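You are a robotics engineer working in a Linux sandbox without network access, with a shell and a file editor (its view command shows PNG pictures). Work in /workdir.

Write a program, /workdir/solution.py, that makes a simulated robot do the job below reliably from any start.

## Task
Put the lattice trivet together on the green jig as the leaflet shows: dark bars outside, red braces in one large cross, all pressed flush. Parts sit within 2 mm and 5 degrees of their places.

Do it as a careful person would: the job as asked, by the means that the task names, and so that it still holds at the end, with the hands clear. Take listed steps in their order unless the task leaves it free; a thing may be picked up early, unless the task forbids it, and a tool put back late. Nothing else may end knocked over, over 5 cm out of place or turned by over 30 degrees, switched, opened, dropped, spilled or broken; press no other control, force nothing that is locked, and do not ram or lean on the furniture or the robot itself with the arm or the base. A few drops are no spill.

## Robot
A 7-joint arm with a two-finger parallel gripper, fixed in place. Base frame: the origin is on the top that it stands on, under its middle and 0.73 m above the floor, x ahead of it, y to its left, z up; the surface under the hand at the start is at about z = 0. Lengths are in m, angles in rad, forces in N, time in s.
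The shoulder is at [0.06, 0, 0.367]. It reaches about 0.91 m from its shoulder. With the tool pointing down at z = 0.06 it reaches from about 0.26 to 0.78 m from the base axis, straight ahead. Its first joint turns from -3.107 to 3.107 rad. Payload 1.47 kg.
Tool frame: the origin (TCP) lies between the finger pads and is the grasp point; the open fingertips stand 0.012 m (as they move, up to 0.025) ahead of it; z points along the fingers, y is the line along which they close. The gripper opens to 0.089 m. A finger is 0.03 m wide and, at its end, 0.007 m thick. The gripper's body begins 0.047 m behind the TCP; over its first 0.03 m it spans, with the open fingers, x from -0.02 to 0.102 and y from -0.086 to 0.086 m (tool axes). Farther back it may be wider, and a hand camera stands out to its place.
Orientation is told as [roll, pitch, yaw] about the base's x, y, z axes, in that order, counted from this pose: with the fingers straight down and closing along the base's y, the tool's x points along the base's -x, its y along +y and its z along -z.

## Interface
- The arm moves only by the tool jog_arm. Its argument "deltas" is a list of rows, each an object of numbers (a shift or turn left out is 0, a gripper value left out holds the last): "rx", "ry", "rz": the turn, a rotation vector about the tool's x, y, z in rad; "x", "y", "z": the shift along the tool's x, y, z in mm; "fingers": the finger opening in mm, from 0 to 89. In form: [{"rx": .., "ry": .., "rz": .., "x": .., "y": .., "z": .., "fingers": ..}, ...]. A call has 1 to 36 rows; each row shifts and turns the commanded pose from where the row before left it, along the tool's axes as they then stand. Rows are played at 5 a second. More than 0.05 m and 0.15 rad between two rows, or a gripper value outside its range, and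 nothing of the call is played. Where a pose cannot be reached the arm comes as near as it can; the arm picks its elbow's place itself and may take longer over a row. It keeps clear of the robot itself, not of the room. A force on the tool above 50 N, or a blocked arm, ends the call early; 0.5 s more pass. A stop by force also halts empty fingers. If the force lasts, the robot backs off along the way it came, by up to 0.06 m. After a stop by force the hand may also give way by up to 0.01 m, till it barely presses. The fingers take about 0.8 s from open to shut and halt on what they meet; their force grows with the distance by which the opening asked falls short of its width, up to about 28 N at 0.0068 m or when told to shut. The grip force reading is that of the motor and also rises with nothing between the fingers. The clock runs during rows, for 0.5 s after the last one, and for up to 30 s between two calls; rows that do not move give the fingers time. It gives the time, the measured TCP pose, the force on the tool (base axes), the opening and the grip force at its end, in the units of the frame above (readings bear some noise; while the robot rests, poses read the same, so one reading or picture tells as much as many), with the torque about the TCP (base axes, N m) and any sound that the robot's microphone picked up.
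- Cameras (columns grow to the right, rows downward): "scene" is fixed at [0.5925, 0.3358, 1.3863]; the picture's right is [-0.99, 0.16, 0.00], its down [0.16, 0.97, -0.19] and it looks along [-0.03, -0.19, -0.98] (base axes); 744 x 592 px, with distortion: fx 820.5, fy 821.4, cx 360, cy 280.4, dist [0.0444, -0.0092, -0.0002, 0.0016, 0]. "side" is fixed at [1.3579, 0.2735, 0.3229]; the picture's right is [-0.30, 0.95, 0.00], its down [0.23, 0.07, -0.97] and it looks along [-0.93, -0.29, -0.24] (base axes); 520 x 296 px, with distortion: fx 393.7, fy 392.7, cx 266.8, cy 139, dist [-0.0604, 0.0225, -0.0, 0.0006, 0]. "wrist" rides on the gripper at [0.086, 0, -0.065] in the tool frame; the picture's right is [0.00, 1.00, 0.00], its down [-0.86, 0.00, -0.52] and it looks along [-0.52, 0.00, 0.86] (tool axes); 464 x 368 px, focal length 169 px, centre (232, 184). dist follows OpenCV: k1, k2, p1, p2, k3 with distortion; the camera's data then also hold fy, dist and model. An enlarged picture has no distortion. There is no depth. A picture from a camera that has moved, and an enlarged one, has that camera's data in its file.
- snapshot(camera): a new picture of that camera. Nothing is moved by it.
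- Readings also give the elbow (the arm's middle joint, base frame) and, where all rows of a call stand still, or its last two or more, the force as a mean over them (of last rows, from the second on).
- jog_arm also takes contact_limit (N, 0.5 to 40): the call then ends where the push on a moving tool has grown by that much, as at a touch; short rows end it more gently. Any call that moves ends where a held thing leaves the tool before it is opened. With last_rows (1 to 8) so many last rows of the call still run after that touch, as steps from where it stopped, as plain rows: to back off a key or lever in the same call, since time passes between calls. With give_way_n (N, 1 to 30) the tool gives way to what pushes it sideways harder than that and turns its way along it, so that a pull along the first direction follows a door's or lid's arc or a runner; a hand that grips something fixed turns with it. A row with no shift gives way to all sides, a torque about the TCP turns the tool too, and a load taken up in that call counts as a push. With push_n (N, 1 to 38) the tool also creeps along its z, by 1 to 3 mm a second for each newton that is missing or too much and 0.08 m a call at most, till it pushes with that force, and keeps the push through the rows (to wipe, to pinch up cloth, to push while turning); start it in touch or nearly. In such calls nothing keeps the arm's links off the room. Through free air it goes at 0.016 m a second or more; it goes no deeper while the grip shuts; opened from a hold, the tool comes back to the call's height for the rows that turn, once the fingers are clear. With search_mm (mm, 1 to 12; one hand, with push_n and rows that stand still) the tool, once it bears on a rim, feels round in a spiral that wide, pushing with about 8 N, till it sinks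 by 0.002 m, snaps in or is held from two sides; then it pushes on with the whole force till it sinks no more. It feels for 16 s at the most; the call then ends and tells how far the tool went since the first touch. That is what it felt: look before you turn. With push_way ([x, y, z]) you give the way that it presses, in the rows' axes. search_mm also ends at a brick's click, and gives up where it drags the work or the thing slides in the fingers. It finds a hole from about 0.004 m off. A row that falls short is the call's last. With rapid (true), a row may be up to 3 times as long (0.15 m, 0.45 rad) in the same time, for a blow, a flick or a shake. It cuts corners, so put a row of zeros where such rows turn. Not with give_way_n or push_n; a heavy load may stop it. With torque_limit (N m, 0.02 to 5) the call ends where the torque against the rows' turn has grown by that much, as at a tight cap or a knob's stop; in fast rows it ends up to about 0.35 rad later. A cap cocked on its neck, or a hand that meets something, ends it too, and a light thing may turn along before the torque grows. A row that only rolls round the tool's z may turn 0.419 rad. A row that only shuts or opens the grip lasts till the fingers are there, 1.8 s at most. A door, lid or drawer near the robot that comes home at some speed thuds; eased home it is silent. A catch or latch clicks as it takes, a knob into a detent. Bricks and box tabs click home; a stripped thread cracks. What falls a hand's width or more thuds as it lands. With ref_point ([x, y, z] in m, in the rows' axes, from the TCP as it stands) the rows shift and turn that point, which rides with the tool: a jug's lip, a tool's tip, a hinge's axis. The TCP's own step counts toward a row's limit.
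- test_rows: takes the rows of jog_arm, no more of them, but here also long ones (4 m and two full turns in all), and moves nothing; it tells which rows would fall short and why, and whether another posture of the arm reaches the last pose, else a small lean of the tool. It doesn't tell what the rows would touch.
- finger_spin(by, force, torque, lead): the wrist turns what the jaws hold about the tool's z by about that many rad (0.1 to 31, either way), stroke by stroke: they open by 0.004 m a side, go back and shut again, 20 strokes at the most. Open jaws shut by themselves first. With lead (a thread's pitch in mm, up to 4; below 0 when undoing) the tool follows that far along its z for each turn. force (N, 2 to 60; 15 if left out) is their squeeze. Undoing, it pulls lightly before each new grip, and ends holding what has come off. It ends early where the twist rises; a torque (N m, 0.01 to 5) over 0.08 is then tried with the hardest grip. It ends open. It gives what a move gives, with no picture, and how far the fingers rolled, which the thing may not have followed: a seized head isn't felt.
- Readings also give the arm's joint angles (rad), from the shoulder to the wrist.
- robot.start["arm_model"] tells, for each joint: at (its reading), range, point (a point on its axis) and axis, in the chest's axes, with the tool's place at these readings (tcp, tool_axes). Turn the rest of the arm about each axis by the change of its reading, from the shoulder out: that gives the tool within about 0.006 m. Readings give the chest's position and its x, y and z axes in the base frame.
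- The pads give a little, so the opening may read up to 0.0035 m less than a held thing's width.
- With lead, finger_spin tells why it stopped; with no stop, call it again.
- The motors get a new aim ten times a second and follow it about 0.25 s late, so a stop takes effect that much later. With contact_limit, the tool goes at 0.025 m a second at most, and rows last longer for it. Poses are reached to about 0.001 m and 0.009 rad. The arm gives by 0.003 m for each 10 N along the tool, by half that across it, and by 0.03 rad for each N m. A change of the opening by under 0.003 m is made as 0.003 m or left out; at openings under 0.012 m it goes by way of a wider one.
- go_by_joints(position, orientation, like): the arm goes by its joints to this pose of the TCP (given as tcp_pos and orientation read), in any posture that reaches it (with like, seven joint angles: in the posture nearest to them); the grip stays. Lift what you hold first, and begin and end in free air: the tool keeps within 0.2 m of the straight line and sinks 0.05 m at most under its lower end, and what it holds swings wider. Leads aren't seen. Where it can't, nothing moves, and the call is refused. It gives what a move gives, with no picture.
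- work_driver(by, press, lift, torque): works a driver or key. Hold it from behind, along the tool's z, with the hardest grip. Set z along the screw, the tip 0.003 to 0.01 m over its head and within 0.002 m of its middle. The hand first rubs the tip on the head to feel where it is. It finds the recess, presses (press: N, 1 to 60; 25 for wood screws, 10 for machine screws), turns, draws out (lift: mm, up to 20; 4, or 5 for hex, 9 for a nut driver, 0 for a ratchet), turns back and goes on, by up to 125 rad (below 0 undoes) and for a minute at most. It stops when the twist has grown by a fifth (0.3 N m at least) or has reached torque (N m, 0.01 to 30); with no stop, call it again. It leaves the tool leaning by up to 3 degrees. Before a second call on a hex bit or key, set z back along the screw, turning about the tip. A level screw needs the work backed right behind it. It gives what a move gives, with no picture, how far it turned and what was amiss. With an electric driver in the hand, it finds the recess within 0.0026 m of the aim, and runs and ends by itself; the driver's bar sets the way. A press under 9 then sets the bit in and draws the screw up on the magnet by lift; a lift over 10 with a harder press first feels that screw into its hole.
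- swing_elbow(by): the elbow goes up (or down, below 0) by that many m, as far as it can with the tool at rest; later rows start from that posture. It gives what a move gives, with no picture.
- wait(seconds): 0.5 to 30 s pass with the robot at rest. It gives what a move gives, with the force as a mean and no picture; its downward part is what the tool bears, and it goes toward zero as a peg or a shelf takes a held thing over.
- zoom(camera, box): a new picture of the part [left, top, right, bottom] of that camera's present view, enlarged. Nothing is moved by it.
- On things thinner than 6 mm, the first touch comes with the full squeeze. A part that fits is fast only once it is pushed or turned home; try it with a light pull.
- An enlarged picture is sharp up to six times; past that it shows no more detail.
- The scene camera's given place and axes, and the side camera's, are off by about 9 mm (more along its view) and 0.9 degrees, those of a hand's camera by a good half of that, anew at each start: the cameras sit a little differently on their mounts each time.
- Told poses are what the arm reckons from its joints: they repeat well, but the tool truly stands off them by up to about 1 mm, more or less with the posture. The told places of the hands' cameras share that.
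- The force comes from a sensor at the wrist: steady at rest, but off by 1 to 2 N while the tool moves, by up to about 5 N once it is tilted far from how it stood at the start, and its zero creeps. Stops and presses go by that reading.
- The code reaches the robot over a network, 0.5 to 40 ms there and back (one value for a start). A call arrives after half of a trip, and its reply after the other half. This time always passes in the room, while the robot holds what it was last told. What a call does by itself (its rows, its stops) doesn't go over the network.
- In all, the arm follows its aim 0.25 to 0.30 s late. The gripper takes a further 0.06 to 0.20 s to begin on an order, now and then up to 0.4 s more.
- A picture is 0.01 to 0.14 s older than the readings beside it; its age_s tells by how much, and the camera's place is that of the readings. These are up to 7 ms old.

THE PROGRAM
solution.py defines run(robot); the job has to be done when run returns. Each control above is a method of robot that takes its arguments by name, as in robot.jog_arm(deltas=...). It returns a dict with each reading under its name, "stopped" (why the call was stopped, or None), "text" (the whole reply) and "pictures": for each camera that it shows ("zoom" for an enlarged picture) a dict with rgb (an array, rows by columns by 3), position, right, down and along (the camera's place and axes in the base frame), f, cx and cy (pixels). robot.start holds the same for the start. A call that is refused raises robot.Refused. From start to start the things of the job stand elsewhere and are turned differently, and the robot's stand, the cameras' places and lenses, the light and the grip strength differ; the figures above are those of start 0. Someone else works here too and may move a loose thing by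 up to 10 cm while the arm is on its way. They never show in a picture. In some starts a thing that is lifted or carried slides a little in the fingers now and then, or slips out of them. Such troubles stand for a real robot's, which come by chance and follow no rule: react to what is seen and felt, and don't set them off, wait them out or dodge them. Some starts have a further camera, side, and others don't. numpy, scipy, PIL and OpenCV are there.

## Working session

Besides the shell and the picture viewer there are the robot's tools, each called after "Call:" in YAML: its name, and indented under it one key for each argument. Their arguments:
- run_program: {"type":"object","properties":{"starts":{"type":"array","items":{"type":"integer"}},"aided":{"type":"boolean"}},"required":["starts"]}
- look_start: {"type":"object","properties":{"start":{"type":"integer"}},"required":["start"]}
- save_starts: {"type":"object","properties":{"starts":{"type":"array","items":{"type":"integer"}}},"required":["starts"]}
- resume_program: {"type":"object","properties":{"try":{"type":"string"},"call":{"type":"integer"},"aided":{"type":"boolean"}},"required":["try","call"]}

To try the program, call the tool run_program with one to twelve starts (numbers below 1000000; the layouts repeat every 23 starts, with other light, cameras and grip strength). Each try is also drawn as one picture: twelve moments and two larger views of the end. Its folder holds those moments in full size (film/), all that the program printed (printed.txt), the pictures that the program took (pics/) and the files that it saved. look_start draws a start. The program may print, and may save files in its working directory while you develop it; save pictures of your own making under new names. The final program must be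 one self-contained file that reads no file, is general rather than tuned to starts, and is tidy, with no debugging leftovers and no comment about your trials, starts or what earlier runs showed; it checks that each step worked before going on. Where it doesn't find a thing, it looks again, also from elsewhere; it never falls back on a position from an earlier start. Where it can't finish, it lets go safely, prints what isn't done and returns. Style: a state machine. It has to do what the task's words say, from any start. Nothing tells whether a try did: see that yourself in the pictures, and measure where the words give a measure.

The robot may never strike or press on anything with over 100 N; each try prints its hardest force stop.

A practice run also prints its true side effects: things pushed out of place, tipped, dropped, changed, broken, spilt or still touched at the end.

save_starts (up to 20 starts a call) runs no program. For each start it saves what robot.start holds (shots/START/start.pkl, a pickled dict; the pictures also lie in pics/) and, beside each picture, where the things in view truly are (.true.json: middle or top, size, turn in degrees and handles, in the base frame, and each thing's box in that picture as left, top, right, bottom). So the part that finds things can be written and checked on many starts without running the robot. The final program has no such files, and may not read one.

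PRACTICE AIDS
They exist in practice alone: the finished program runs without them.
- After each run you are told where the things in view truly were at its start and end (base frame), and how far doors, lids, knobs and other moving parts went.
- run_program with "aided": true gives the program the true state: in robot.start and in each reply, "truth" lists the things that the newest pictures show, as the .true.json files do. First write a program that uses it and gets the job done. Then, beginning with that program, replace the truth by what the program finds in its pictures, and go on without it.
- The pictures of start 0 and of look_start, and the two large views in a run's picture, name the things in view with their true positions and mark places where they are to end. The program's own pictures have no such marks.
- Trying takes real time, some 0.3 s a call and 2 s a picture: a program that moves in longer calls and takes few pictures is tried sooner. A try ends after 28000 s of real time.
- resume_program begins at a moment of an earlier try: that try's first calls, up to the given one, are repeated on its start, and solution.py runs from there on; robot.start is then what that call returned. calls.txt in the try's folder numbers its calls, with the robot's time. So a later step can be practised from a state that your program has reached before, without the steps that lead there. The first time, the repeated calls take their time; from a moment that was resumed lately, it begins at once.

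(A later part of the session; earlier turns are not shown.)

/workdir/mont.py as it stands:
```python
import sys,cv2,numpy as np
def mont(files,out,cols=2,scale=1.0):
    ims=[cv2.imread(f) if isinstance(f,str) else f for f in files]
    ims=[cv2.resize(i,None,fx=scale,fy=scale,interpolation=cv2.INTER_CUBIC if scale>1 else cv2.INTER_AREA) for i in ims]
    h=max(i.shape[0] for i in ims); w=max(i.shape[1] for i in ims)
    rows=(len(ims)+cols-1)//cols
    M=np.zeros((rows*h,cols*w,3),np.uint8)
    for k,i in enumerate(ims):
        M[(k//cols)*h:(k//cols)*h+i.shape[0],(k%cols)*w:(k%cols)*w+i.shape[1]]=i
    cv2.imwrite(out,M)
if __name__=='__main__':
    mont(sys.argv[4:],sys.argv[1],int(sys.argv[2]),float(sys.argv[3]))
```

```bash
cd /workdir; cat $(ls -d runs/* | tail -1)/printed.txt
```

```text
time_s: 3.8
tcp_pos: [0.5004, 0.01, 0.2496]
orientation: [0.004, -0.002, -3.138]
wrist_force: [0.0, -0.1, -0.1]
moment: [0.01, 0.01, 0.01]
width: 0.0888
grasp_force: 0.1
joint angles: [0.054, 0.003, -0.028, 2.272, -0.003, 0.866, 0.023]
elbow: [0.114, 0.0012, 0.6598]
chest position: [-0.0001, 0.0001, 0.3669]
chest axes: [[1.0, 0.0, 0.0], [0.0, 1.0, 0.0], [0.0, 0.0, 1.0]]
go [0.5  0.01 0.08] -> [0.4995, 0.0112, 0.0799] [-0.004, 0.0, 3.135] err [-0.5  1.2 -0.1] [ 0.004  -0.     -0.0066] F [0.1, 0.6, -0.1] w 0.0888 0.2 None t 5.4 q [0.044, 0.407, -0.017, 2.353, 0.03, 0.382, 0.007] real 1.3 []
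zero [0.4998, 0.0105, 0.0808] [-0.004, 0.0, 3.135] [0.044, 0.403, -0.017, 2.354, 0.03, 0.384, 0.005] 6.2
zero [0.4998, 0.0105, 0.0808] [-0.004, 0.0, 3.135] [0.044, 0.403, -0.017, 2.354, 0.03, 0.384, 0.005] 6.9
zero [0.4998, 0.0105, 0.0808] [-0.004, 0.0, 3.135] [0.044, 0.403, -0.017, 2.354, 0.03, 0.384, 0.005] 7.7
zero [0.4998, 0.0105, 0.0808] [-0.004, 0.0, 3.135] [0.044, 0.403, -0.017, 2.354, 0.03, 0.384, 0.005] 8.5
wait [0.4998, 0.0105, 0.0808]
x+.2 [0.4998, 0.0105, 0.0808] [-0.004, 0.0, 3.135] [0.044, 0.403, -0.017, 2.354, 0.03, 0.384, 0.005] 11.8
x+.2 [0.5005, 0.0101, 0.0807] [-0.004, 0.0, 3.135] [0.044, 0.405, -0.017, 2.349, 0.03, 0.386, 0.005] 12.6
x+.2 [0.5005, 0.0101, 0.0807] [-0.004, 0.0, 3.135] [0.044, 0.405, -0.017, 2.349, 0.03, 0.386, 0.005] 13.3
x+.2 [0.5006, 0.0101, 0.0807] [-0.004, 0.0, 3.135] [0.044, 0.405, -0.017, 2.349, 0.03, 0.386, 0.005] 14.1
x+.2 [0.5005, 0.0101, 0.0807] [-0.004, 0.0, 3.135] [0.044, 0.405, -0.017, 2.349, 0.03, 0.386, 0.005] 14.9
x+.2 [0.5006, 0.0101, 0.0807] [-0.004, 0.0, 3.135] [0.044, 0.405, -0.017, 2.349, 0.03, 0.386, 0.005] 15.6
x+.2 [0.5015, 0.011, 0.0805] [-0.004, 0.0, 3.135] [0.045, 0.408, -0.017, 2.346, 0.03, 0.387, 0.007] 16.4
x+.2 [0.5015, 0.0109, 0.0805] [-0.004, 0.0, 3.135] [0.045, 0.408, -0.017, 2.346, 0.03, 0.387, 0.007] 17.2
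x-.2 [0.5015, 0.0109, 0.0805] [-0.004, 0.0, 3.135] [0.045, 0.408, -0.017, 2.346, 0.03, 0.387, 0.007] 17.9
x-.2 [0.5015, 0.0109, 0.0805] [-0.004, 0.0, 3.135] [0.045, 0.408, -0.017, 2.346, 0.03, 0.387, 0.007] 18.7
x-.2 [0.5007, 0.0112, 0.0806] [-0.004, 0.0, 3.135] [0.045, 0.407, -0.017, 2.349, 0.03, 0.386, 0.007] 19.5
x-.2 [0.5007, 0.0112, 0.0807] [-0.004, 0.0, 3.135] [0.045, 0.407, -0.017, 2.349, 0.03, 0.386, 0.007] 20.3
x-.2 [0.5007, 0.0112, 0.0806] [-0.004, 0.0, 3.135] [0.045, 0.407, -0.017, 2.349, 0.03, 0.386, 0.007] 21.0
x-.2 [0.5007, 0.0112, 0.0806] [-0.004, 0.0, 3.135] [0.045, 0.407, -0.017, 2.349, 0.03, 0.386, 0.007] 21.8
x-.2 [0.5007, 0.0112, 0.0806] [-0.004, 0.0, 3.135] [0.045, 0.407, -0.017, 2.349, 0.03, 0.386, 0.007] 22.6
x-.2 [0.4996, 0.0101, 0.0805] [-0.004, 0.0, 3.135] [0.044, 0.403, -0.017, 2.354, 0.03, 0.384, 0.005] 23.3
y+.2 [0.4995, 0.0102, 0.0805] [-0.004, 0.0, 3.135] [0.044, 0.403, -0.017, 2.354, 0.03, 0.384, 0.005] 24.1
y+.2 [0.4995, 0.0102, 0.0805] [-0.004, 0.0, 3.135] [0.044, 0.403, -0.017, 2.354, 0.03, 0.384, 0.005] 24.9
y+.2 [0.4995, 0.0102, 0.0805] [-0.004, 0.0, 3.135] [0.044, 0.403, -0.017, 2.354, 0.03, 0.384, 0.005] 25.7
y+.2 [0.4995, 0.0102, 0.0805] [-0.004, 0.0, 3.135] [0.044, 0.403, -0.017, 2.354, 0.03, 0.384, 0.005] 26.4
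y+.2 [0.5002, 0.0093, 0.0802] [-0.004, 0.0, 3.135] [0.04, 0.405, -0.019, 2.351, 0.03, 0.386, 0.002] 27.2
y+.2 [0.5002, 0.0093, 0.0802] [-0.004, 0.0, 3.135] [0.04, 0.405, -0.019, 2.351, 0.03, 0.384, 0.003] 28.0
y+.2 [0.5002, 0.0093, 0.0803] [-0.004, 0.0, 3.135] [0.04, 0.405, -0.019, 2.351, 0.03, 0.384, 0.003] 28.7
y+.2 [0.5002, 0.0093, 0.0802] [-0.004, 0.0, 3.135] [0.04, 0.405, -0.019, 2.351, 0.03, 0.384, 0.003] 29.5
y-.2 [0.5002, 0.0093, 0.0802] [-0.004, 0.0, 3.135] [0.04, 0.405, -0.019, 2.351, 0.03, 0.384, 0.003] 30.3
y-.2 [0.5002, 0.0093, 0.0802] [-0.004, 0.0, 3.135] [0.04, 0.405, -0.019, 2.351, 0.03, 0.384, 0.003] 31.1
y-.2 [0.5002, 0.0093, 0.0802] [-0.004, 0.0, 3.135] [0.04, 0.405, -0.019, 2.351, 0.03, 0.384, 0.003] 31.8
y-.2 [0.5002, 0.0093, 0.0802] [-0.004, 0.0, 3.135] [0.04, 0.405, -0.019, 2.351, 0.03, 0.384, 0.003] 32.6
y-.2 [0.4994, 0.0104, 0.0803] [-0.004, 0.0, 3.135] [0.044, 0.403, -0.017, 2.354, 0.03, 0.382, 0.005] 33.4
y-.2 [0.4994, 0.0104, 0.0803] [-0.004, 0.0, 3.135] [0.044, 0.405, -0.017, 2.354, 0.03, 0.384, 0.005] 34.1
y-.2 [0.4994, 0.0103, 0.0803] [-0.004, 0.0, 3.135] [0.044, 0.405, -0.017, 2.354, 0.03, 0.384, 0.005] 34.9
y-.2 [0.4994, 0.0104, 0.0803] [-0.004, 0.0, 3.135] [0.044, 0.405, -0.017, 2.354, 0.03, 0.384, 0.005] 35.7
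z+.3 [0.4994, 0.0103, 0.0803] [-0.004, 0.0, 3.135] [0.044, 0.405, -0.017, 2.354, 0.03, 0.384, 0.005] 36.5
z+.3 [0.4994, 0.0104, 0.0803] [-0.004, 0.0, 3.135] [0.044, 0.405, -0.017, 2.354, 0.03, 0.384, 0.005] 37.2
z+.3 [0.4994, 0.0104, 0.0793] [-0.004, 0.0, 3.135] [0.044, 0.407, -0.017, 2.353, 0.03, 0.38, 0.005] 38.0
z+.3 [0.4994, 0.0104, 0.0794] [-0.004, 0.0, 3.135] [0.044, 0.407, -0.017, 2.353, 0.03, 0.38, 0.005] 38.8
z+.3 [0.4994, 0.0104, 0.0793] [-0.004, 0.0, 3.135] [0.044, 0.407, -0.017, 2.353, 0.03, 0.38, 0.005] 39.5
z+.3 [0.4993, 0.0104, 0.0782] [-0.004, 0.0, 3.135] [0.044, 0.41, -0.017, 2.353, 0.03, 0.377, 0.005] 40.3
z-.3 [0.4993, 0.0103, 0.0783] [-0.004, 0.0, 3.135] [0.044, 0.41, -0.017, 2.353, 0.03, 0.377, 0.005] 41.1
z-.3 [0.4994, 0.0103, 0.0794] [-0.004, 0.0, 3.135] [0.044, 0.407, -0.017, 2.354, 0.03, 0.38, 0.005] 41.9
z-.3 [0.4994, 0.0103, 0.0794] [-0.004, 0.0, 3.135] [0.044, 0.407, -0.017, 2.353, 0.03, 0.38, 0.005] 42.6
z-.3 [0.4994, 0.0103, 0.0794] [-0.004, 0.0, 3.135] [0.044, 0.407, -0.017, 2.353, 0.03, 0.38, 0.005] 43.4
z-.3 [0.4995, 0.0102, 0.0804] [-0.004, 0.0, 3.135] [0.044, 0.405, -0.017, 2.354, 0.03, 0.382, 0.005] 44.2
z-.3 [0.4995, 0.0102, 0.0803] [-0.004, 0.0, 3.135] [0.044, 0.405, -0.017, 2.354, 0.03, 0.382, 0.005] 44.9
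rz+.002 [0.4995, 0.0102, 0.0804] [-0.004, 0.0, 3.135] [0.044, 0.405, -0.017, 2.354, 0.03, 0.382, 0.005] 45.7
rz+.002 [0.4995, 0.0102, 0.0803] [-0.004, 0.0, 3.135] [0.044, 0.405, -0.017, 2.354, 0.03, 0.382, 0.005] 46.5
rz+.002 [0.4995, 0.0102, 0.0803] [-0.004, 0.0, 3.135] [0.044, 0.405, -0.017, 2.354, 0.03, 0.382, 0.005] 47.2
rz+.002 [0.4995, 0.0102, 0.0803] [-0.004, 0.0, 3.135] [0.044, 0.405, -0.017, 2.354, 0.03, 0.382, 0.005] 48.0
rz+.002 [0.4995, 0.0102, 0.0803] [-0.004, 0.0, 3.126] [0.045, 0.405, -0.019, 2.354, 0.031, 0.382, 0.012] 48.8
rz+.002 [0.4995, 0.0102, 0.0803] [-0.004, 0.0, 3.126] [0.045, 0.405, -0.019, 2.354, 0.031, 0.382, 0.012] 49.6
rz-.002 [0.4995, 0.0102, 0.0803] [-0.004, 0.0, 3.126] [0.045, 0.405, -0.019, 2.354, 0.031, 0.382, 0.012] 50.3
rz-.002 [0.4995, 0.0102, 0.0803] [-0.004, 0.0, 3.126] [0.045, 0.405, -0.019, 2.354, 0.031, 0.382, 0.012] 51.1
rz-.002 [0.4995, 0.0103, 0.0803] [-0.003, 0.0, 3.135] [0.044, 0.405, -0.017, 2.354, 0.03, 0.382, 0.005] 51.9
rz-.002 [0.4995, 0.0102, 0.0803] [-0.003, 0.0, 3.135] [0.044, 0.405, -0.017, 2.354, 0.03, 0.382, 0.005] 52.6
rz-.002 [0.4995, 0.0102, 0.0803] [-0.003, 0.0, 3.135] [0.044, 0.405, -0.017, 2.354, 0.03, 0.382, 0.005] 53.4
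rz-.002 [0.4995, 0.0102, 0.0803] [-0.003, 0.0, 3.135] [0.044, 0.405, -0.017, 2.354, 0.03, 0.382, 0.005] 54.2
z+10 [0.4997, 0.0104, 0.0703] [-0.003, 0.0, 3.135] [0.042, 0.435, -0.016, 2.347, 0.031, 0.36, 0.003] 55.0
zero [0.4997, 0.0104, 0.0706] [-0.003, 0.0, 3.135] [0.042, 0.435, -0.016, 2.349, 0.031, 0.36, 0.003] 55.7
z-10 [0.4994, 0.0104, 0.0802] [-0.003, 0.0, 3.135] [0.044, 0.405, -0.017, 2.354, 0.03, 0.382, 0.005] 56.5
zero [0.4999, 0.0105, 0.0805] [-0.003, 0.0, 3.135] [0.044, 0.405, -0.017, 2.353, 0.03, 0.384, 0.005] 57.3
z+10 [0.5004, 0.0104, 0.0701] [-0.003, 0.0, 3.135] [0.042, 0.436, -0.016, 2.346, 0.031, 0.36, 0.005] 58.0
zero [0.5003, 0.0103, 0.0704] [-0.003, 0.0, 3.135] [0.042, 0.436, -0.016, 2.347, 0.031, 0.36, 0.005] 58.8
z-10 [0.4996, 0.0104, 0.0801] [-0.003, 0.0, 3.135] [0.044, 0.405, -0.017, 2.353, 0.03, 0.382, 0.005] 59.6
zero [0.5, 0.0105, 0.0803] [-0.003, 0.0, 3.135] [0.044, 0.405, -0.017, 2.353, 0.03, 0.384, 0.005] 60.4
z+10 [0.4995, 0.0106, 0.0699] [-0.003, 0.0, 3.135] [0.042, 0.436, -0.016, 2.349, 0.031, 0.358, 0.005] 61.1
zero [0.4996, 0.0105, 0.0702] [-0.003, 0.0, 3.135] [0.042, 0.435, -0.016, 2.349, 0.031, 0.358, 0.005] 61.9
z-10 [0.4994, 0.0105, 0.0803] [-0.003, 0.0, 3.135] [0.044, 0.403, -0.017, 2.354, 0.03, 0.382, 0.007] 62.7
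zero [0.4998, 0.0106, 0.0804] [-0.003, 0.0, 3.135] [0.044, 0.405, -0.017, 2.353, 0.03, 0.384, 0.005] 63.4
y+10 [0.5002, 0.0008, 0.0803] [-0.005, 0.0, 3.135] [0.023, 0.407, -0.019, 2.351, 0.031, 0.384, -0.017] 64.2
y-10 [0.4996, 0.0103, 0.08] [-0.003, 0.0, 3.135] [0.044, 0.405, -0.019, 2.353, 0.028, 0.382, 0.007] 65.0
x+10 [0.5098, 0.0102, 0.0802] [-0.003, 0.0, 3.135] [0.042, 0.426, -0.017, 2.314, 0.03, 0.401, 0.005] 65.8
x-10 [0.5, 0.0106, 0.0804] [-0.003, 0.002, 3.136] [0.044, 0.405, -0.017, 2.353, 0.03, 0.384, 0.007] 66.5
y+10 [0.4994, 0.001, 0.0804] [-0.005, 0.0, 3.135] [0.023, 0.403, -0.019, 2.354, 0.031, 0.382, -0.017] 67.3
y-10 [0.4999, 0.0106, 0.0803] [-0.003, 0.0, 3.135] [0.044, 0.405, -0.019, 2.353, 0.028, 0.384, 0.007] 68.1
x+10 [0.5102, 0.0102, 0.0799] [-0.003, 0.0, 3.135] [0.042, 0.428, -0.017, 2.313, 0.028, 0.401, 0.005] 68.8
x-10 [0.5002, 0.0106, 0.0802] [-0.003, 0.002, 3.136] [0.044, 0.407, -0.017, 2.353, 0.028, 0.382, 0.007] 69.6
```

```bash
cd /workdir; cat > base.py <<'E'
import numpy as np, time, pickle
from scipy.spatial.transform import Rotation as Rot
R0=np.diag([-1.,1.,-1.])
def rot_of(o): return Rot.from_euler('xyz',o).as_matrix()@R0
def down(yaw,pitch=0): return Rot.from_euler('xyz',[0,pitch,yaw]).as_matrix()@R0
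class Arm:
    def __init__(s,robot):
        s.r=robot; s.take(robot.start); s.log=[]; s.cp=s.p.copy(); s.cR=s.R.copy()
    def take(s,r):
        s.last=r; s.p=np.array(r['tcp_pos']); s.R=rot_of(r['orientation']); return r
    def joints(s,p,yaw,like):
        r=s.take(s.r.go_by_joints(position=list(p),orientation=[0,0,yaw],like=like)); s.cp=np.array(p,float); s.cR=down(yaw); print(r['text'])
    def rows(s,p,R,step=0.045,astep=0.14,fingers=None):
        rv=Rot.from_matrix(s.cR.T@R).as_rotvec(); d=np.array(p)-s.cp
        n=int(max(1,np.ceil(np.linalg.norm(d)/step),np.ceil(np.linalg.norm(rv)/astep)))
        rows=[];Rc=s.cR.copy()
        for i in range(n):
            t=Rc.T@d/n*1000
            row=dict(x=t[0],y=t[1],z=t[2],rx=rv[0]/n,ry=rv[1]/n,rz=rv[2]/n)
            if fingers is not None: row['fingers']=fingers
            rows.append({k:float(v) for k,v in row.items()}); Rc=Rc@Rot.from_rotvec(rv/n).as_matrix()
        s.cp=np.array(p,float); s.cR=R.copy()
        return rows
    def go(s,p,R,fingers=None,step=0.045,hold=2,**kw):
        t=time.time()
        r=s.take(s.r.jog_arm(deltas=s.rows(p,R,step=step,fingers=fingers)+[{'x':0}]*hold,**kw))
        print('go',np.round(p,4),'->',r['tcp_pos'],r['orientation'],'err',np.round((s.p-p)*1000,1),np.round(Rot.from_matrix(s.R@R.T).as_rotvec(),4),'F',r['wrist_force'],'w',r['width'],r['grasp_force'],r['stopped'],'t',r['time_s'])
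        return r
    def pic(s,cam,box=None,tag=''):
        r=s.r.zoom(camera=cam,box=[float(b) for b in box]) if box is not None else s.r.snapshot(camera=cam)
        v=list(r['pictures'].values())[0]; v['tcp']=s.p.copy(); v['R']=s.R.copy(); v['cam']=cam; v['tag']=tag; v['w']=s.last['width']
        s.log.append(v); print('pic',len(s.log)-1,cam,tag); return v
    def aim(s,X,z,tag=''):
        c=s.p+s.R@[0.086,0,-0.065]; q=s.R.T@(np.array(X)-c)
        d=q@[-0.5175,0,0.8557]; u=232+169.4*q[1]/d; v=184+169.4*(q@[-0.8557,0,-0.5175])/d
        w,h=232/z,184/z; u=np.clip(u,w,464-w); v=np.clip(v,h,368-h)
        return s.pic('wrist',[u-w,v-h,u+w,v+h],tag)
    def save(s): pickle.dump(s.log,open('log.pkl','wb'))
E
cat base.py > solution.py; cat >> solution.py <<'E'
def run(robot):
    a=Arm(robot)
    a.joints([0.5,0.01,0.25],np.pi,[0,0.1,0,2.1,0,0.9,0])
    J=np.array([0.5,0.011,0.005])
    for yaw,z in ((np.pi,0.12),(np.pi*1.5,0.12),(np.pi*1.9,0.12),(np.pi,0.2),(np.pi/2,0.12),(np.pi*0.1,0.12),(np.pi*0.75,0.07)):
        R=down(yaw); a.go(J*[1,1,0]+[0,0,z]-R[:,0]*0.04,R)
        a.pic('wrist',tag='jig')
        for sx in (1,-1):
            for sy in (1,-1): a.aim(J+[0.1*sx,0.085*sy,0],4,'corner')
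    R=down(np.pi); a.go([0.53,0.011,0.05],R)
    for y in (-0.08,-0.04,0,0.04,0.08): a.aim(J+[0.1,y,0],5,'rail')
    R=down(np.pi*1.5); a.go([0.60,0.011,0.05],R)
    for y in (-0.04,0,0.04,0.08): a.aim(J+[0.1,y,0],5,'railside')
    R=down(np.pi); a.go([0.5,0.011,0.15],R)
    R=down(np.pi*1.5); a.go([0.55,-0.1,0.2],R)
    a.pic('wrist',tag='leaflet')
    for x in (0.40,0.5,0.6,0.7):
        for y,z in ((-0.25,0.04),(-0.31,0.11),(-0.36,0.17)): a.aim([x,y,z],3.5,'leaflet')
    a.save()
E
```

```text
(no output)
```

Call:
run_program:
  starts: [0]

```text
start 0: the program ran to its end; ended at 42 s after 69 calls; force stops 0; side effects: none; picture: runs/006_start0/film.png
truly, at the start (base frame, m): 
truly, at the end (base frame, m): 
5 wrist jig
pic 6 wrist corner
pic 7 wrist corner
pic 8 wrist corner
pic 9 wrist corner
go [ 0.538  -0.0014  0.12  ] -> [0.5381, -0.0017, 0.1204] [0.0, -0.002, -0.316] err [ 0.1 -0.3  0.4] [-0.0006 -0.0019 -0.0018] F [-0.1, 0.0, -0.3] w 0.0888 0.0 None t 12.1
pic 10 wrist jig
pic 11 wrist corner
pic 12 wrist corner
pic 13 wrist corner
pic 14 wrist corner
go [0.46  0.011 0.2  ] -> [0.4601, 0.0104, 0.1998] [0.0, 0.0, -3.138] err [ 0.1 -0.6 -0.2] [0.     0.     0.0036] F [0.1, 0.1, -0.4] w 0.0888 0.1 None t 17.5
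pic 15 wrist jig
pic 16 wrist corner
pic 17 wrist corner
pic 18 wrist corner
pic 19 wrist corner
go [0.5   0.051 0.12 ] -> [0.4997, 0.0512, 0.1195] [0.0, 0.0, 1.572] err [-0.3  0.2 -0.5] [0.     0.     0.0012] F [-0.1, 0.2, -0.2] w 0.0888 0.1 None t 21.1
pic 20 wrist jig
pic 21 wrist corner
pic 22 wrist corner
pic 23 wrist corner
pic 24 wrist corner
go [0.538  0.0234 0.12  ] -> [0.5379, 0.0234, 0.1193] [0.002, 0.001, 0.314] err [-0.1  0.  -0.7] [ 0.0016  0.0016 -0.0002] F [0.0, 0.1, 0.0] w 0.0888 0.0 None t 24.0
pic 25 wrist jig
pic 26 wrist corner
pic 27 wrist corner
pic 28 wrist corner
pic 29 wrist corner
go [0.4717 0.0393 0.07  ] -> [0.4715, 0.0385, 0.0694] [0.0, 0.002, 2.356] err [-0.2 -0.8 -0.6] [-0.0014 -0.0014 -0.0002] F [0.1, 0.1, -0.3] w 0.0888 0.0 None t 28.2
pic 30 wrist jig
pic 31 wrist corner
pic 32 wrist corner
pic 33 wrist corner
pic 34 wrist corner
go [0.53  0.011 0.05 ] -> [0.5302, 0.0113, 0.0498] [0.002, 0.002, -3.138] err [ 0.2  0.3 -0.2] [-0.002  -0.002   0.0036] F [-0.1, 0.0, -0.3] w 0.0888 0.1 None t 30.6
pic 35 wrist rail
pic 36 wrist rail
pic 37 wrist rail
pic 38 wrist rail
pic 39 wrist rail
go [0.6   0.011 0.05 ] -> [0.6001, 0.0108, 0.0499] [0.0, -0.004, -1.57] err [ 0.1 -0.2 -0.1] [-0.004  -0.      0.0008] F [-0.2, 0.1, -0.4] w 0.0888 0.0 None t 34.1
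pic 40 wrist railside
pic 41 wrist railside
pic 42 wrist railside
pic 43 wrist railside
go [0.5   0.011 0.15 ] -> [0.4999, 0.0105, 0.1495] [0.003, 0.004, -3.136] err [-0.1 -0.5 -0.5] [-0.003  -0.004   0.0056] F [-0.1, 0.1, -0.4] w 0.0888 0.0 None t 37.6
go [ 0.55 -0.1   0.2 ] -> [0.5499, -0.1, 0.2004] [0.004, 0.0, -1.567] err [-0.1  0.   0.4] [ 0.     -0.004   0.0038] F [0.1, 0.1, -0.2] w 0.0888 0.0 None t 41.0
pic 44 wrist leaflet
pic 45 wrist leaflet
pic 46 wrist leaflet
pic 47 wrist leaflet
pic 48 wrist leaflet
pic 49 wrist leaflet
pic 50 wrist leaflet
pic 51 wrist leaflet
pic 52 wrist leaflet
pic 53 wrist leaflet
pic 54 wrist leaflet
pic 55 wrist leaflet
pic 56 wrist leaflet
```

```bash
cd /workdir; R=$(ls -d runs/* | tail -1); grep ^go $R/printed.txt; cat > show.py <<'E'
import sys,pickle,cv2,glob
from mont import mont
run=glob.glob(f'runs/{sys.argv[1]}*')[0]; L=pickle.load(open(run+'/log.pkl','rb'))
idx=eval(sys.argv[4]); ims=[]
for i in idx:
    im=L[i]['rgb'][:,:,::-1].copy(); cv2.putText(im,str(i)+' '+L[i].get('tag',''),(3,14),0,0.5,(0,255,255),1); ims.append(im)
mont(ims,'pics/a.png',int(sys.argv[2]),float(sys.argv[3]))
E
python3 show.py 006 4 1 "range(45,57)"
```

```text
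go [0.46  0.011 0.12 ] -> [0.4598, 0.011, 0.1203] [-0.002, 0.0, 3.142] err [-0.2 -0.   0.3] [0.002  0.     0.0004] F [0.0, 0.0, -0.1] w 0.0888 0.0 None t 5.6
go [ 0.5   -0.029  0.12 ] -> [0.5002, -0.0292, 0.12] [-0.002, -0.002, -1.572] err [ 0.2 -0.2  0. ] [-0.002   0.002  -0.0012] F [0.0, -0.1, -0.1] w 0.0888 0.0 None t 9.2
go [ 0.538  -0.0014  0.12  ] -> [0.5381, -0.0017, 0.1204] [0.0, -0.002, -0.316] err [ 0.1 -0.3  0.4] [-0.0006 -0.0019 -0.0018] F [-0.1, 0.0, -0.3] w 0.0888 0.0 None t 12.1
go [0.46  0.011 0.2  ] -> [0.4601, 0.0104, 0.1998] [0.0, 0.0, -3.138] err [ 0.1 -0.6 -0.2] [0.     0.     0.0036] F [0.1, 0.1, -0.4] w 0.0888 0.1 None t 17.5
go [0.5   0.051 0.12 ] -> [0.4997, 0.0512, 0.1195] [0.0, 0.0, 1.572] err [-0.3  0.2 -0.5] [0.     0.     0.0012] F [-0.1, 0.2, -0.2] w 0.0888 0.1 None t 21.1
go [0.538  0.0234 0.12  ] -> [0.5379, 0.0234, 0.1193] [0.002, 0.001, 0.314] err [-0.1  0.  -0.7] [ 0.0016  0.0016 -0.0002] F [0.0, 0.1, 0.0] w 0.0888 0.0 None t 24.0
go [0.4717 0.0393 0.07  ] -> [0.4715, 0.0385, 0.0694] [0.0, 0.002, 2.356] err [-0.2 -0.8 -0.6] [-0.0014 -0.0014 -0.0002] F [0.1, 0.1, -0.3] w 0.0888 0.0 None t 28.2
go [0.53  0.011 0.05 ] -> [0.5302, 0.0113, 0.0498] [0.002, 0.002, -3.138] err [ 0.2  0.3 -0.2] [-0.002  -0.002   0.0036] F [-0.1, 0.0, -0.3] w 0.0888 0.1 None t 30.6
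go [0.6   0.011 0.05 ] -> [0.6001, 0.0108, 0.0499] [0.0, -0.004, -1.57] err [ 0.1 -0.2 -0.1] [-0.004  -0.      0.0008] F [-0.2, 0.1, -0.4] w 0.0888 0.0 None t 34.1
go [0.5   0.011 0.15 ] -> [0.4999, 0.0105, 0.1495] [0.003, 0.004, -3.136] err [-0.1 -0.5 -0.5] [-0.003  -0.004   0.0056] F [-0.1, 0.1, -0.4] w 0.0888 0.0 None t 37.6
go [ 0.55 -0.1   0.2 ] -> [0.5499, -0.1, 0.2004] [0.004, 0.0, -1.567] err [-0.1  0.   0.4] [ 0.     -0.004   0.0038] F [0.1, 0.1, -0.2] w 0.0888 0.0 None t 41.0
```

View /workdir/pics/a.png

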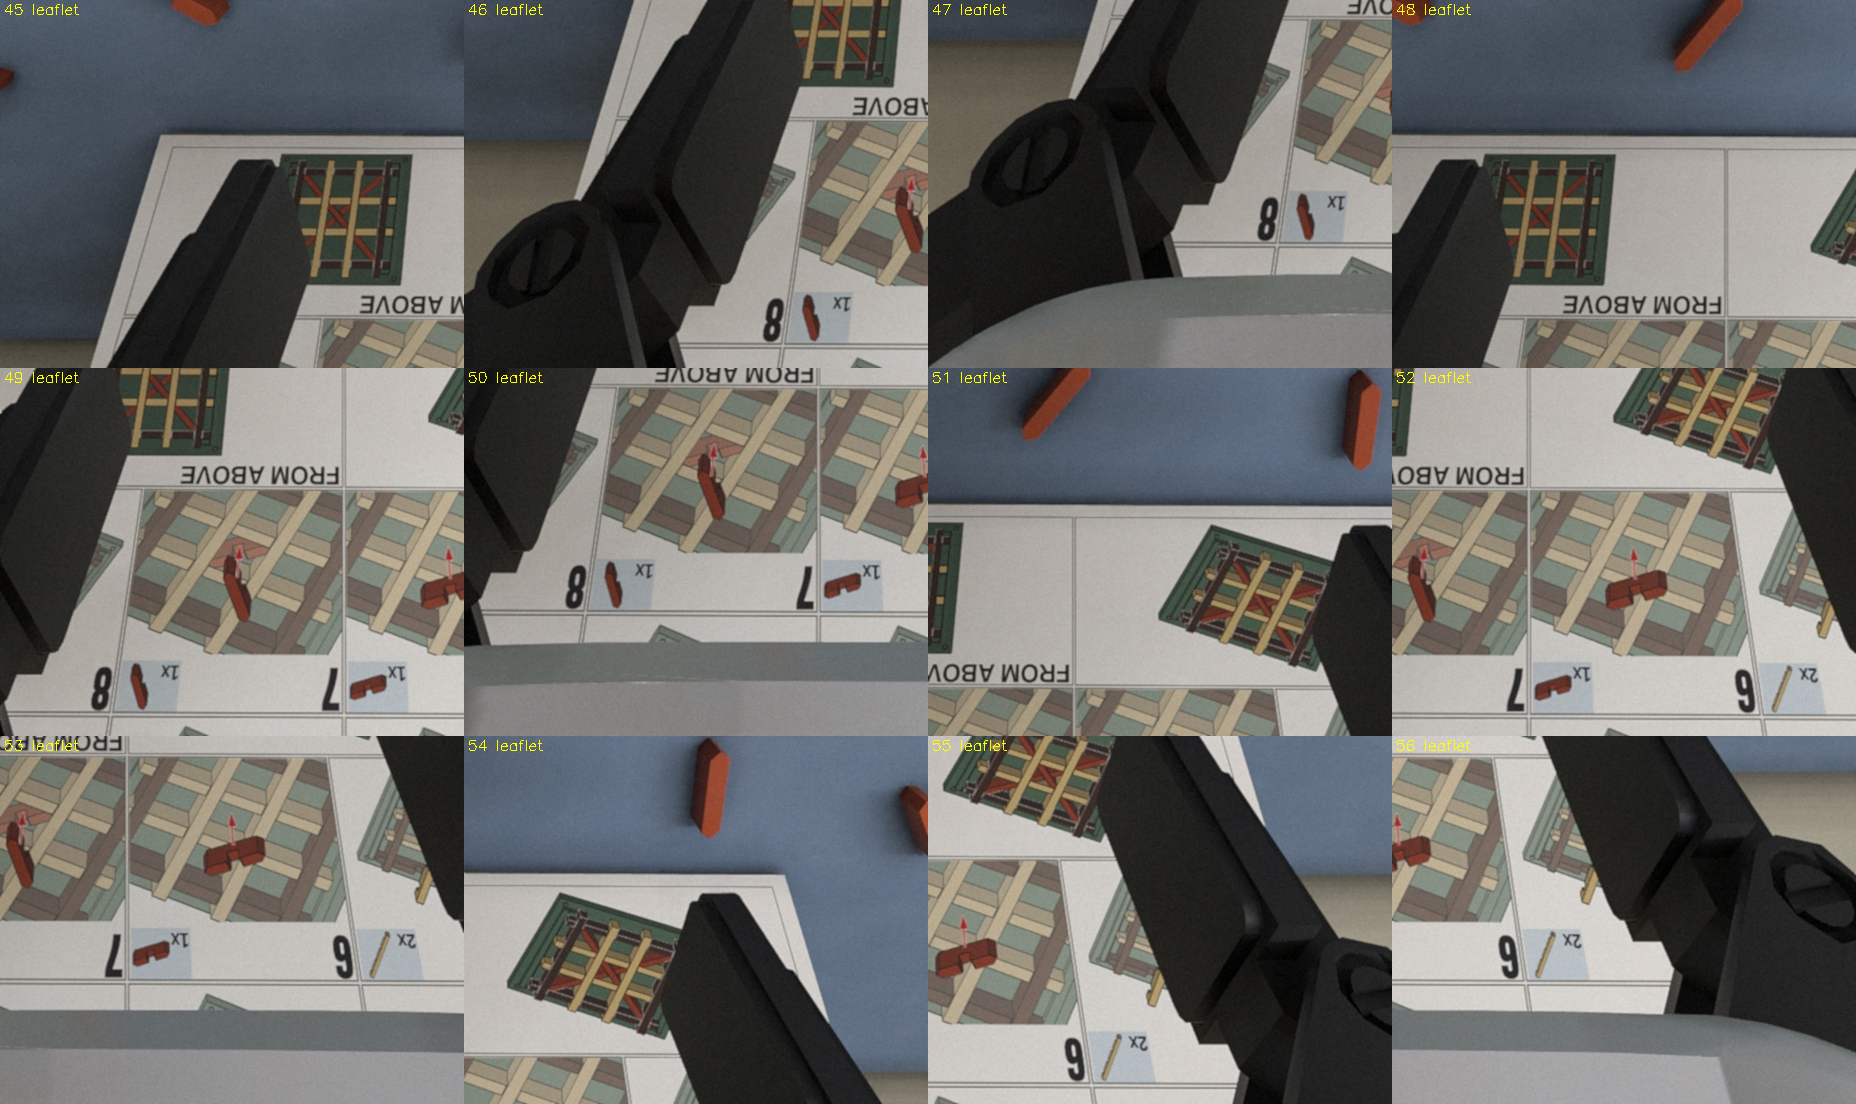

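```bash
cd /workdir; python3 show.py 006 4 1 "[0,1,2,3,4,5,6,8,35,36,37,39,40,41,42,43]"
```

```text
(no output)
```

View /workdir/pics/a.png

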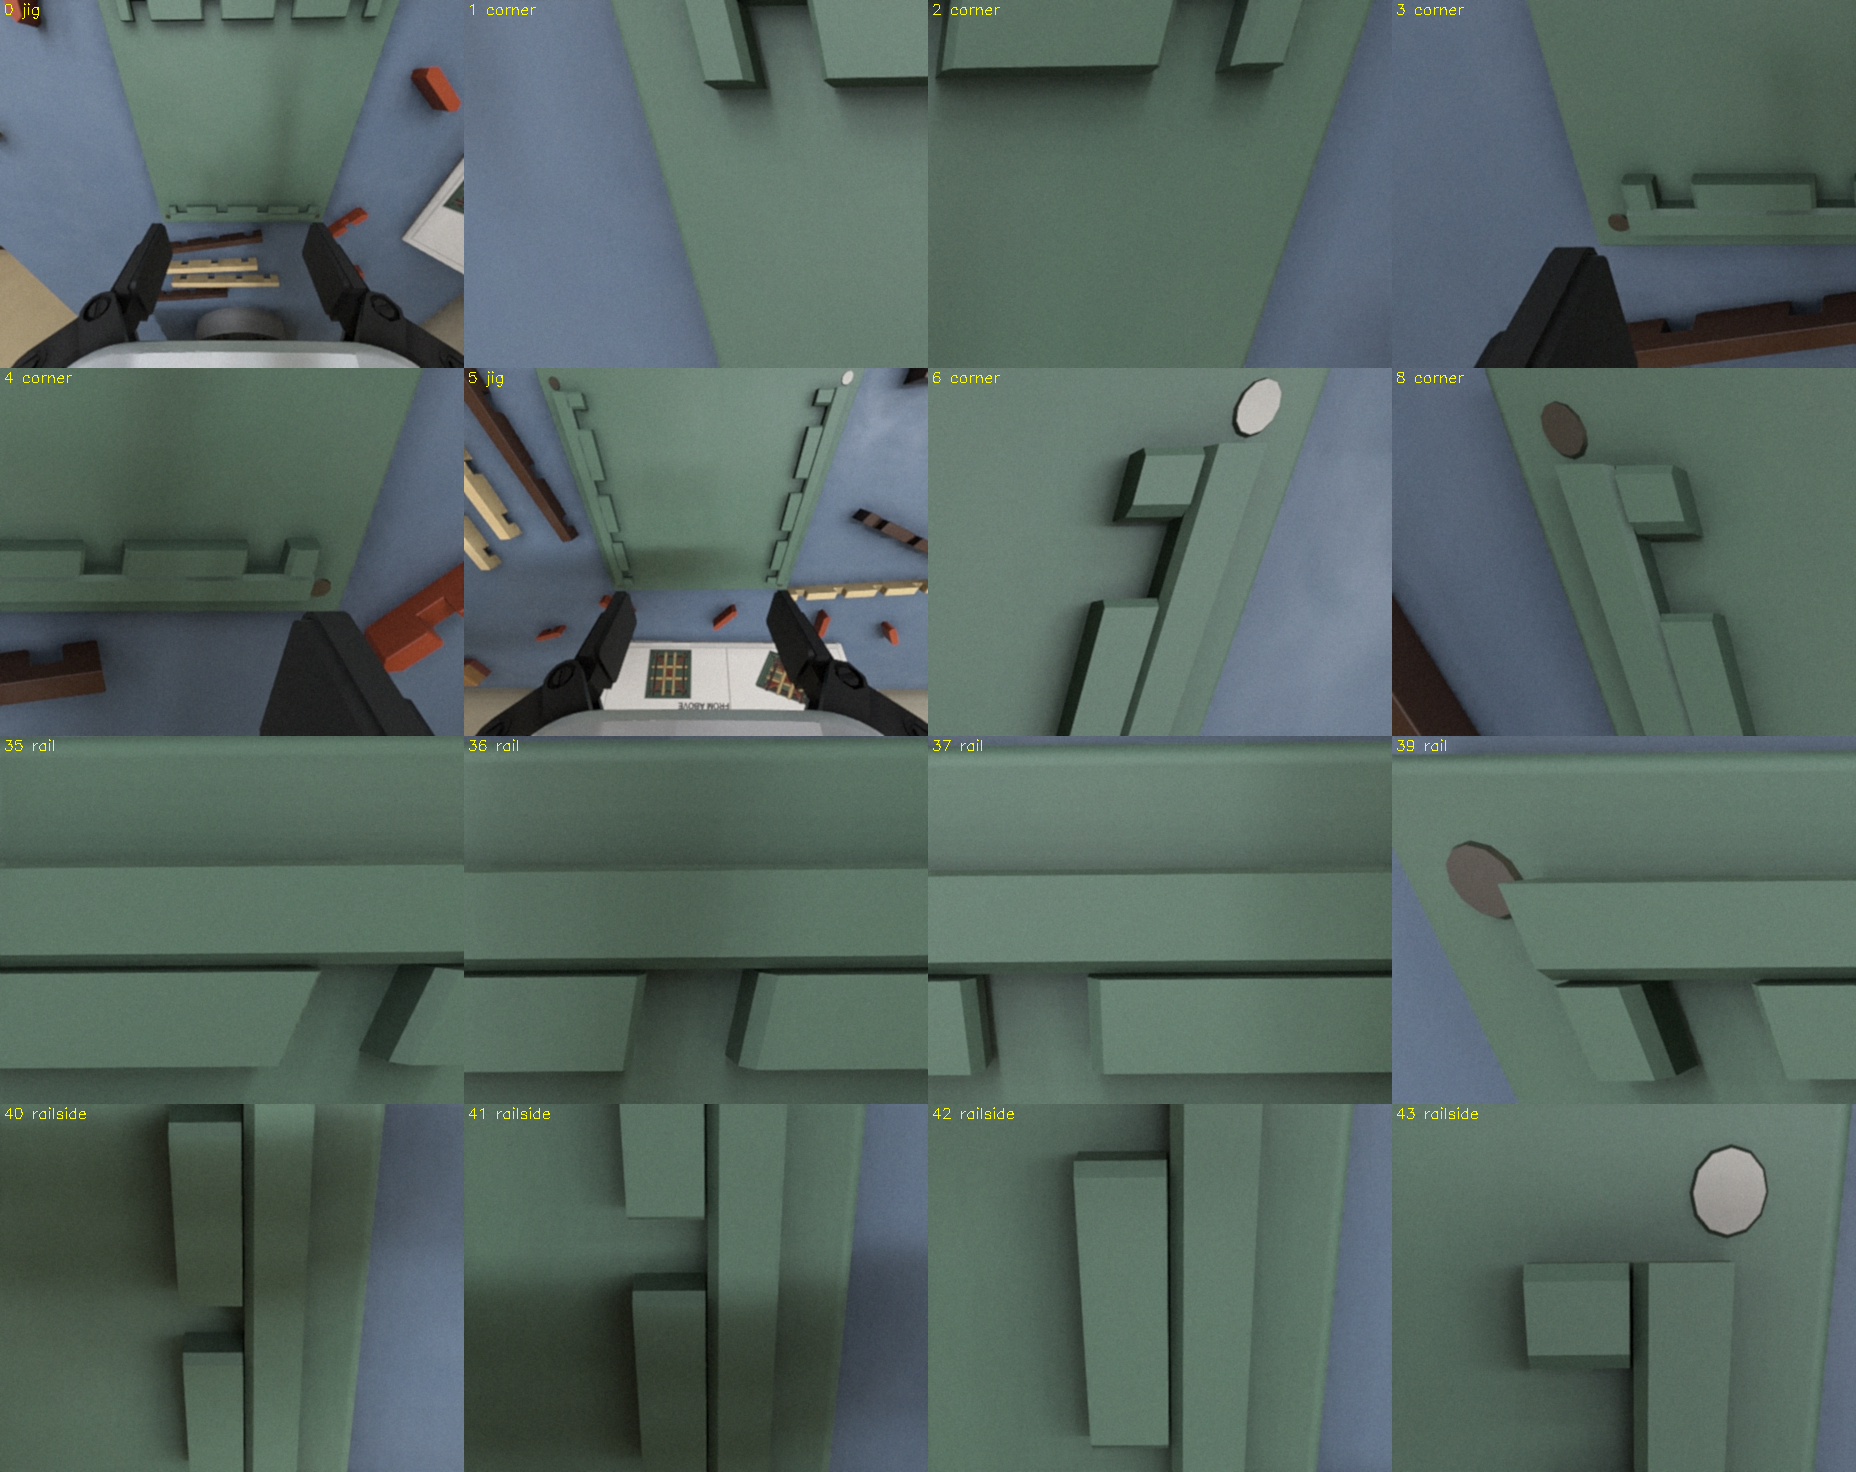

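```bash
cd /workdir; python3 - <<'E'
import pickle,numpy as np
d=pickle.load(open('/workdir/shots/0/start.pkl','rb'))
def hit(c,u,v,z):
    r=c['along']+c['right']*(u-c['cx'])/c['f']+c['down']*(v-c['cy'])/c['f']
    return c['position']+r*(z-c['position'][2])/r[2]
s=d['pictures']['scene']
for n,a,b in [('lightup',(294,451),(406,410)),('darkup',(182,349),(297,328)),('darkdown',(461,227),(501,331)),('lightdown',(500,223),(528,331)),('brace',(313,357),(344,360)),('bup',(421,160),(448,172)),('bdown',(489,128),(516,116))]:
    A=hit(s,*a,.015)-[0,0.021,0];B=hit(s,*b,.015)-[0,0.021,0]; print(n,((A+B)/2).round(3),np.linalg.norm(A-B).round(3),np.arctan2(*(B-A)[1::-1]).round(2))
E
```

```text
lightup [0.605 0.292 0.015] 0.196 -2.96
darkup [0.764 0.112 0.015] 0.195 -3.12
darkdown [0.344 0.077 0.015] 0.191 1.74
lightdown [0.288 0.083 0.015] 0.192 1.62
brace [0.622 0.169 0.015] 0.052 2.88
bup [ 0.385 -0.133  0.015] 0.052 2.54
bdown [ 0.252 -0.194  0.015] 0.054 -2.87
```

```bash
cd /workdir; cat base.py > solution.py; cat >> solution.py <<'E'
def run(robot):
    a=Arm(robot)
    a.joints([0.5,0.01,0.25],np.pi,[0,0.1,0,2.1,0,0.9,0])
    def look(name,c,ang,yaws,offs,z=0.06,back=0.0,zoom=5):
        c=np.array(c+[0.008]); u=np.array([np.cos(ang),np.sin(ang),0])
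        for yaw in yaws:
            R=down(yaw); p=c*[1,1,0]+[0,0,z]+R[:,0]*back
            a.go(a.cp*[1,1,0]+[0,0,0.1],a.cR,hold=0); a.go(p*[1,1,0]+[0,0,0.1],R,hold=0); a.go(p,R)
            a.pic('wrist',tag=name)
            for o in offs: a.aim(c+u*o,zoom,name)
    look('lightup',[0.605,0.292],-2.96,[np.pi+0.18,np.pi/2+0.18],[-0.08,-0.025,0.025,0.08],back=0.0)
    look('lightup',[0.605,0.292],-2.96,[np.pi/2+0.18],[-0.08,-0.025,0.025,0.08],back=-0.08)
    look('brace',[0.622,0.169],2.88,[2.88-np.pi/2,2.88],[0],zoom=3.5)
    look('brace',[0.622,0.169],2.88,[2.88],[0],zoom=2.5,back=-0.07)
    look('lightdown',[0.288,0.083],1.62,[1.62,np.pi],[-0.08,-0.025,0.025,0.08])
    look('bup',[0.385,-0.133],2.54,[2.54,2.54+np.pi/2],[0],zoom=3.5,z=0.07)
    look('bup',[0.385,-0.133],2.54,[2.54],[0],zoom=2.5,back=-0.07,z=0.07)
    look('bdown',[0.252,-0.194],-2.87,[3.41,3.41+np.pi/2],[0],zoom=3.5,z=0.07)
    a.go(a.cp*[1,1,0]+[0,0,0.15],a.cR)
    R=down(np.pi); a.go([0.5,0.01,0.06],R,fingers=0)
    r=a.go([0.5,0.01,0.02],R,contact_limit=3,hold=0); print(r['text'])
    r=a.take(robot.wait(seconds=1)); print(r['text'])
    r=a.take(robot.jog_arm(deltas=[{'z':-10},{'z':0},{'z':0}])); print(r['text'])
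    a.cp=a.p.copy()
    for w in (0,6,12,20,30,50,89):
        a.go([0.5,0.01,0.045],R,fingers=w,hold=5); a.pic('wrist',[232-77,190,232+77,312],'fing%d'%w); a.pic('side',[230,130,300,190],'fing')
    a.save()
E
```

```text
(no output)
```

Call:
run_program:
  starts: [0]

```text
start 0: the program ran to its end; ended at 92 s after 107 calls; force stops 0; side effects: none; picture: runs/007_start0/film.png
truly, at the start (base frame, m): 
truly, at the end (base frame, m): 
st position: [-0.0001, 0.0001, 0.3669]
chest axes: [[1.0, 0.0, 0.0], [0.0, 1.0, 0.0], [0.0, 0.0, 1.0]]
stopped in row 1: the force on the tool changed by as much as was asked; the commanded pose now lies on the row's line, as far along as the tool got
time_s: 75.9
tcp_pos: [0.5005, 0.0105, 0.0363]
orientation: [-0.002, 0.0, -3.136]
wrist_force: [0.0, -0.1, -0.1]
mean force: [0.08, -0.07, -0.07]
moment: [0.04, -0.02, 0.01]
width: 0.0
grasp_force: 21.1
joint angles: [2.524, -0.656, -2.592, 2.26, -0.848, 0.436, 0.63]
elbow: [0.251, -0.1022, 0.5721]
chest position: [-0.0001, 0.0001, 0.3669]
chest axes: [[1.0, 0.0, 0.0], [0.0, 1.0, 0.0], [0.0, 0.0, 1.0]]
time_s: 77.0
tcp_pos: [0.5, 0.0106, 0.0461]
orientation: [-0.002, 0.0, -3.136]
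wrist_force: [-0.1, -0.3, -0.3]
mean force: [-0.33, -0.25, -0.25]
moment: [0.05, -0.03, 0.0]
width: 0.0
grasp_force: 20.9
joint angles: [2.499, -0.632, -2.562, 2.274, -0.826, 0.454, 0.611]
elbow: [0.244, -0.1021, 0.5778]
joints allow a turn about the tool's z of: [2.793, -3.84]
chest position: [-0.0001, 0.0001, 0.3669]
chest axes: [[1.0, 0.0, 0.0], [0.0, 1.0, 0.0], [0.0, 0.0, 1.0]]
go [0.5   0.01  0.045] -> [0.4998, 0.0096, 0.0451] [-0.002, 0.0, -3.136] err [-0.2 -0.4  0.1] [0.002  0.     0.0056] F [0.1, -0.2, -0.3] w 0.0 21.3 None t 78.8
pic 41 wrist fing0
pic 42 side fing
go [0.5   0.01  0.045] -> [0.4998, 0.0096, 0.0451] [-0.002, 0.0, -3.136] err [-0.2 -0.4  0.1] [0.002  0.     0.0056] F [0.0, -0.3, -0.2] w 0.006 0.1 None t 81.1
pic 43 wrist fing6
pic 44 side fing
go [0.5   0.01  0.045] -> [0.4998, 0.0096, 0.045] [-0.002, 0.0, -3.136] err [-0.2 -0.4  0. ] [0.002  0.     0.0056] F [0.0, -0.2, -0.3] w 0.012 0.1 None t 83.1
pic 45 wrist fing12
pic 46 side fing
go [0.5   0.01  0.045] -> [0.4998, 0.0095, 0.045] [-0.002, 0.0, -3.136] err [-0.2 -0.5  0. ] [0.002  0.     0.0056] F [0.1, -0.3, -0.2] w 0.02 0.0 None t 85.4
pic 47 wrist fing20
pic 48 side fing
go [0.5   0.01  0.045] -> [0.4998, 0.0095, 0.045] [-0.002, 0.0, -3.136] err [-0.2 -0.5  0. ] [0.002  0.     0.0056] F [0.0, -0.2, -0.2] w 0.03 0.1 None t 87.6
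pic 49 wrist fing30
pic 50 side fing
go [0.5   0.01  0.045] -> [0.4998, 0.0095, 0.0449] [-0.002, 0.0, -3.136] err [-0.2 -0.5 -0.1] [0.002  0.     0.0056] F [0.0, -0.2, -0.3] w 0.05 0.1 None t 89.8
pic 51 wrist fing50
pic 52 side fing
go [0.5   0.01  0.045] -> [0.4998, 0.0095, 0.0449] [-0.002, 0.0, -3.136] err [-0.2 -0.5 -0.1] [0.002  0.     0.0056] F [0.1, -0.2, -0.3] w 0.0888 0.1 None t 92.1
pic 53 wrist fing89
pic 54 side fing
```

```bash
cd /workdir; R=$(ls -d runs/* | tail -1); grep -v -e ^pic -e ^chest -e ^elbow -e ^joint $R/printed.txt | tail -36; python3 show.py 007 4 1 "[1,2,6,7,12,14,16,18,20,27,32,34,36,38,40,22]"
```

```text
go [ 0.252 -0.194  0.1  ] -> [0.253, -0.1941, 0.1001] [0.002, 0.0, -1.297] err [ 1.  -0.1  0.1] [ 0.0005 -0.0019  0.0054] F [0.1, 0.0, -0.4] w 0.0888 0.0 None t 66.0
go [ 0.252 -0.194  0.07 ] -> [0.2526, -0.1943, 0.07] [0.002, 0.0, -1.3] err [ 0.6 -0.3  0. ] [ 0.0005 -0.0019  0.0024] F [-0.1, -0.1, -0.3] w 0.0888 0.0 None t 67.2
go [ 0.252 -0.194  0.15 ] -> [0.2528, -0.194, 0.1498] [0.002, 0.0, -1.3] err [ 0.8  0.  -0.2] [ 0.0005 -0.0019  0.0024] F [-0.1, 0.1, -0.6] w 0.0888 0.1 None t 68.6
go [0.5  0.01 0.06] -> [0.5001, 0.0105, 0.0605] [-0.002, 0.0, -3.138] err [0.1 0.5 0.5] [0.002  0.     0.0036] F [-0.1, -0.4, -0.6] w 0.0 20.9 None t 72.5
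go [0.5  0.01 0.02] -> [0.5006, 0.0106, 0.0363] [-0.002, 0.0, -3.136] err [ 0.6  0.6 16.3] [0.002  0.     0.0056] F [-0.2, -0.2, 0.3] w 0.0 21.0 stopped in row 1: the force on the tool changed by as much as was asked; the commanded pose now lies on the row's line, as far along as the tool got t 74.3
time_s: 74.3
tcp_pos: [0.5006, 0.0106, 0.0363]
orientation: [-0.002, 0.0, -3.136]
wrist_force: [-0.2, -0.2, 0.3]
moment: [0.05, -0.01, 0.01]
width: 0.0
grasp_force: 21.0
stopped in row 1: the force on the tool changed by as much as was asked; the commanded pose now lies on the row's line, as far along as the tool got
time_s: 75.9
tcp_pos: [0.5005, 0.0105, 0.0363]
orientation: [-0.002, 0.0, -3.136]
wrist_force: [0.0, -0.1, -0.1]
mean force: [0.08, -0.07, -0.07]
moment: [0.04, -0.02, 0.01]
width: 0.0
grasp_force: 21.1
time_s: 77.0
tcp_pos: [0.5, 0.0106, 0.0461]
orientation: [-0.002, 0.0, -3.136]
wrist_force: [-0.1, -0.3, -0.3]
mean force: [-0.33, -0.25, -0.25]
moment: [0.05, -0.03, 0.0]
width: 0.0
grasp_force: 20.9
go [0.5   0.01  0.045] -> [0.4998, 0.0096, 0.0451] [-0.002, 0.0, -3.136] err [-0.2 -0.4  0.1] [0.002  0.     0.0056] F [0.1, -0.2, -0.3] w 0.0 21.3 None t 78.8
go [0.5   0.01  0.045] -> [0.4998, 0.0096, 0.0451] [-0.002, 0.0, -3.136] err [-0.2 -0.4  0.1] [0.002  0.     0.0056] F [0.0, -0.3, -0.2] w 0.006 0.1 None t 81.1
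go [0.5   0.01  0.045] -> [0.4998, 0.0096, 0.045] [-0.002, 0.0, -3.136] err [-0.2 -0.4  0. ] [0.002  0.     0.0056] F [0.0, -0.2, -0.3] w 0.012 0.1 None t 83.1
go [0.5   0.01  0.045] -> [0.4998, 0.0095, 0.045] [-0.002, 0.0, -3.136] err [-0.2 -0.5  0. ] [0.002  0.     0.0056] F [0.1, -0.3, -0.2] w 0.02 0.0 None t 85.4
go [0.5   0.01  0.045] -> [0.4998, 0.0095, 0.045] [-0.002, 0.0, -3.136] err [-0.2 -0.5  0. ] [0.002  0.     0.0056] F [0.0, -0.2, -0.2] w 0.03 0.1 None t 87.6
go [0.5   0.01  0.045] -> [0.4998, 0.0095, 0.0449] [-0.002, 0.0, -3.136] err [-0.2 -0.5 -0.1] [0.002  0.     0.0056] F [0.0, -0.2, -0.3] w 0.05 0.1 None t 89.8
go [0.5   0.01  0.045] -> [0.4998, 0.0095, 0.0449] [-0.002, 0.0, -3.136] err [-0.2 -0.5 -0.1] [0.002  0.     0.0056] F [0.1, -0.2, -0.3] w 0.0888 0.1 None t 92.1
```

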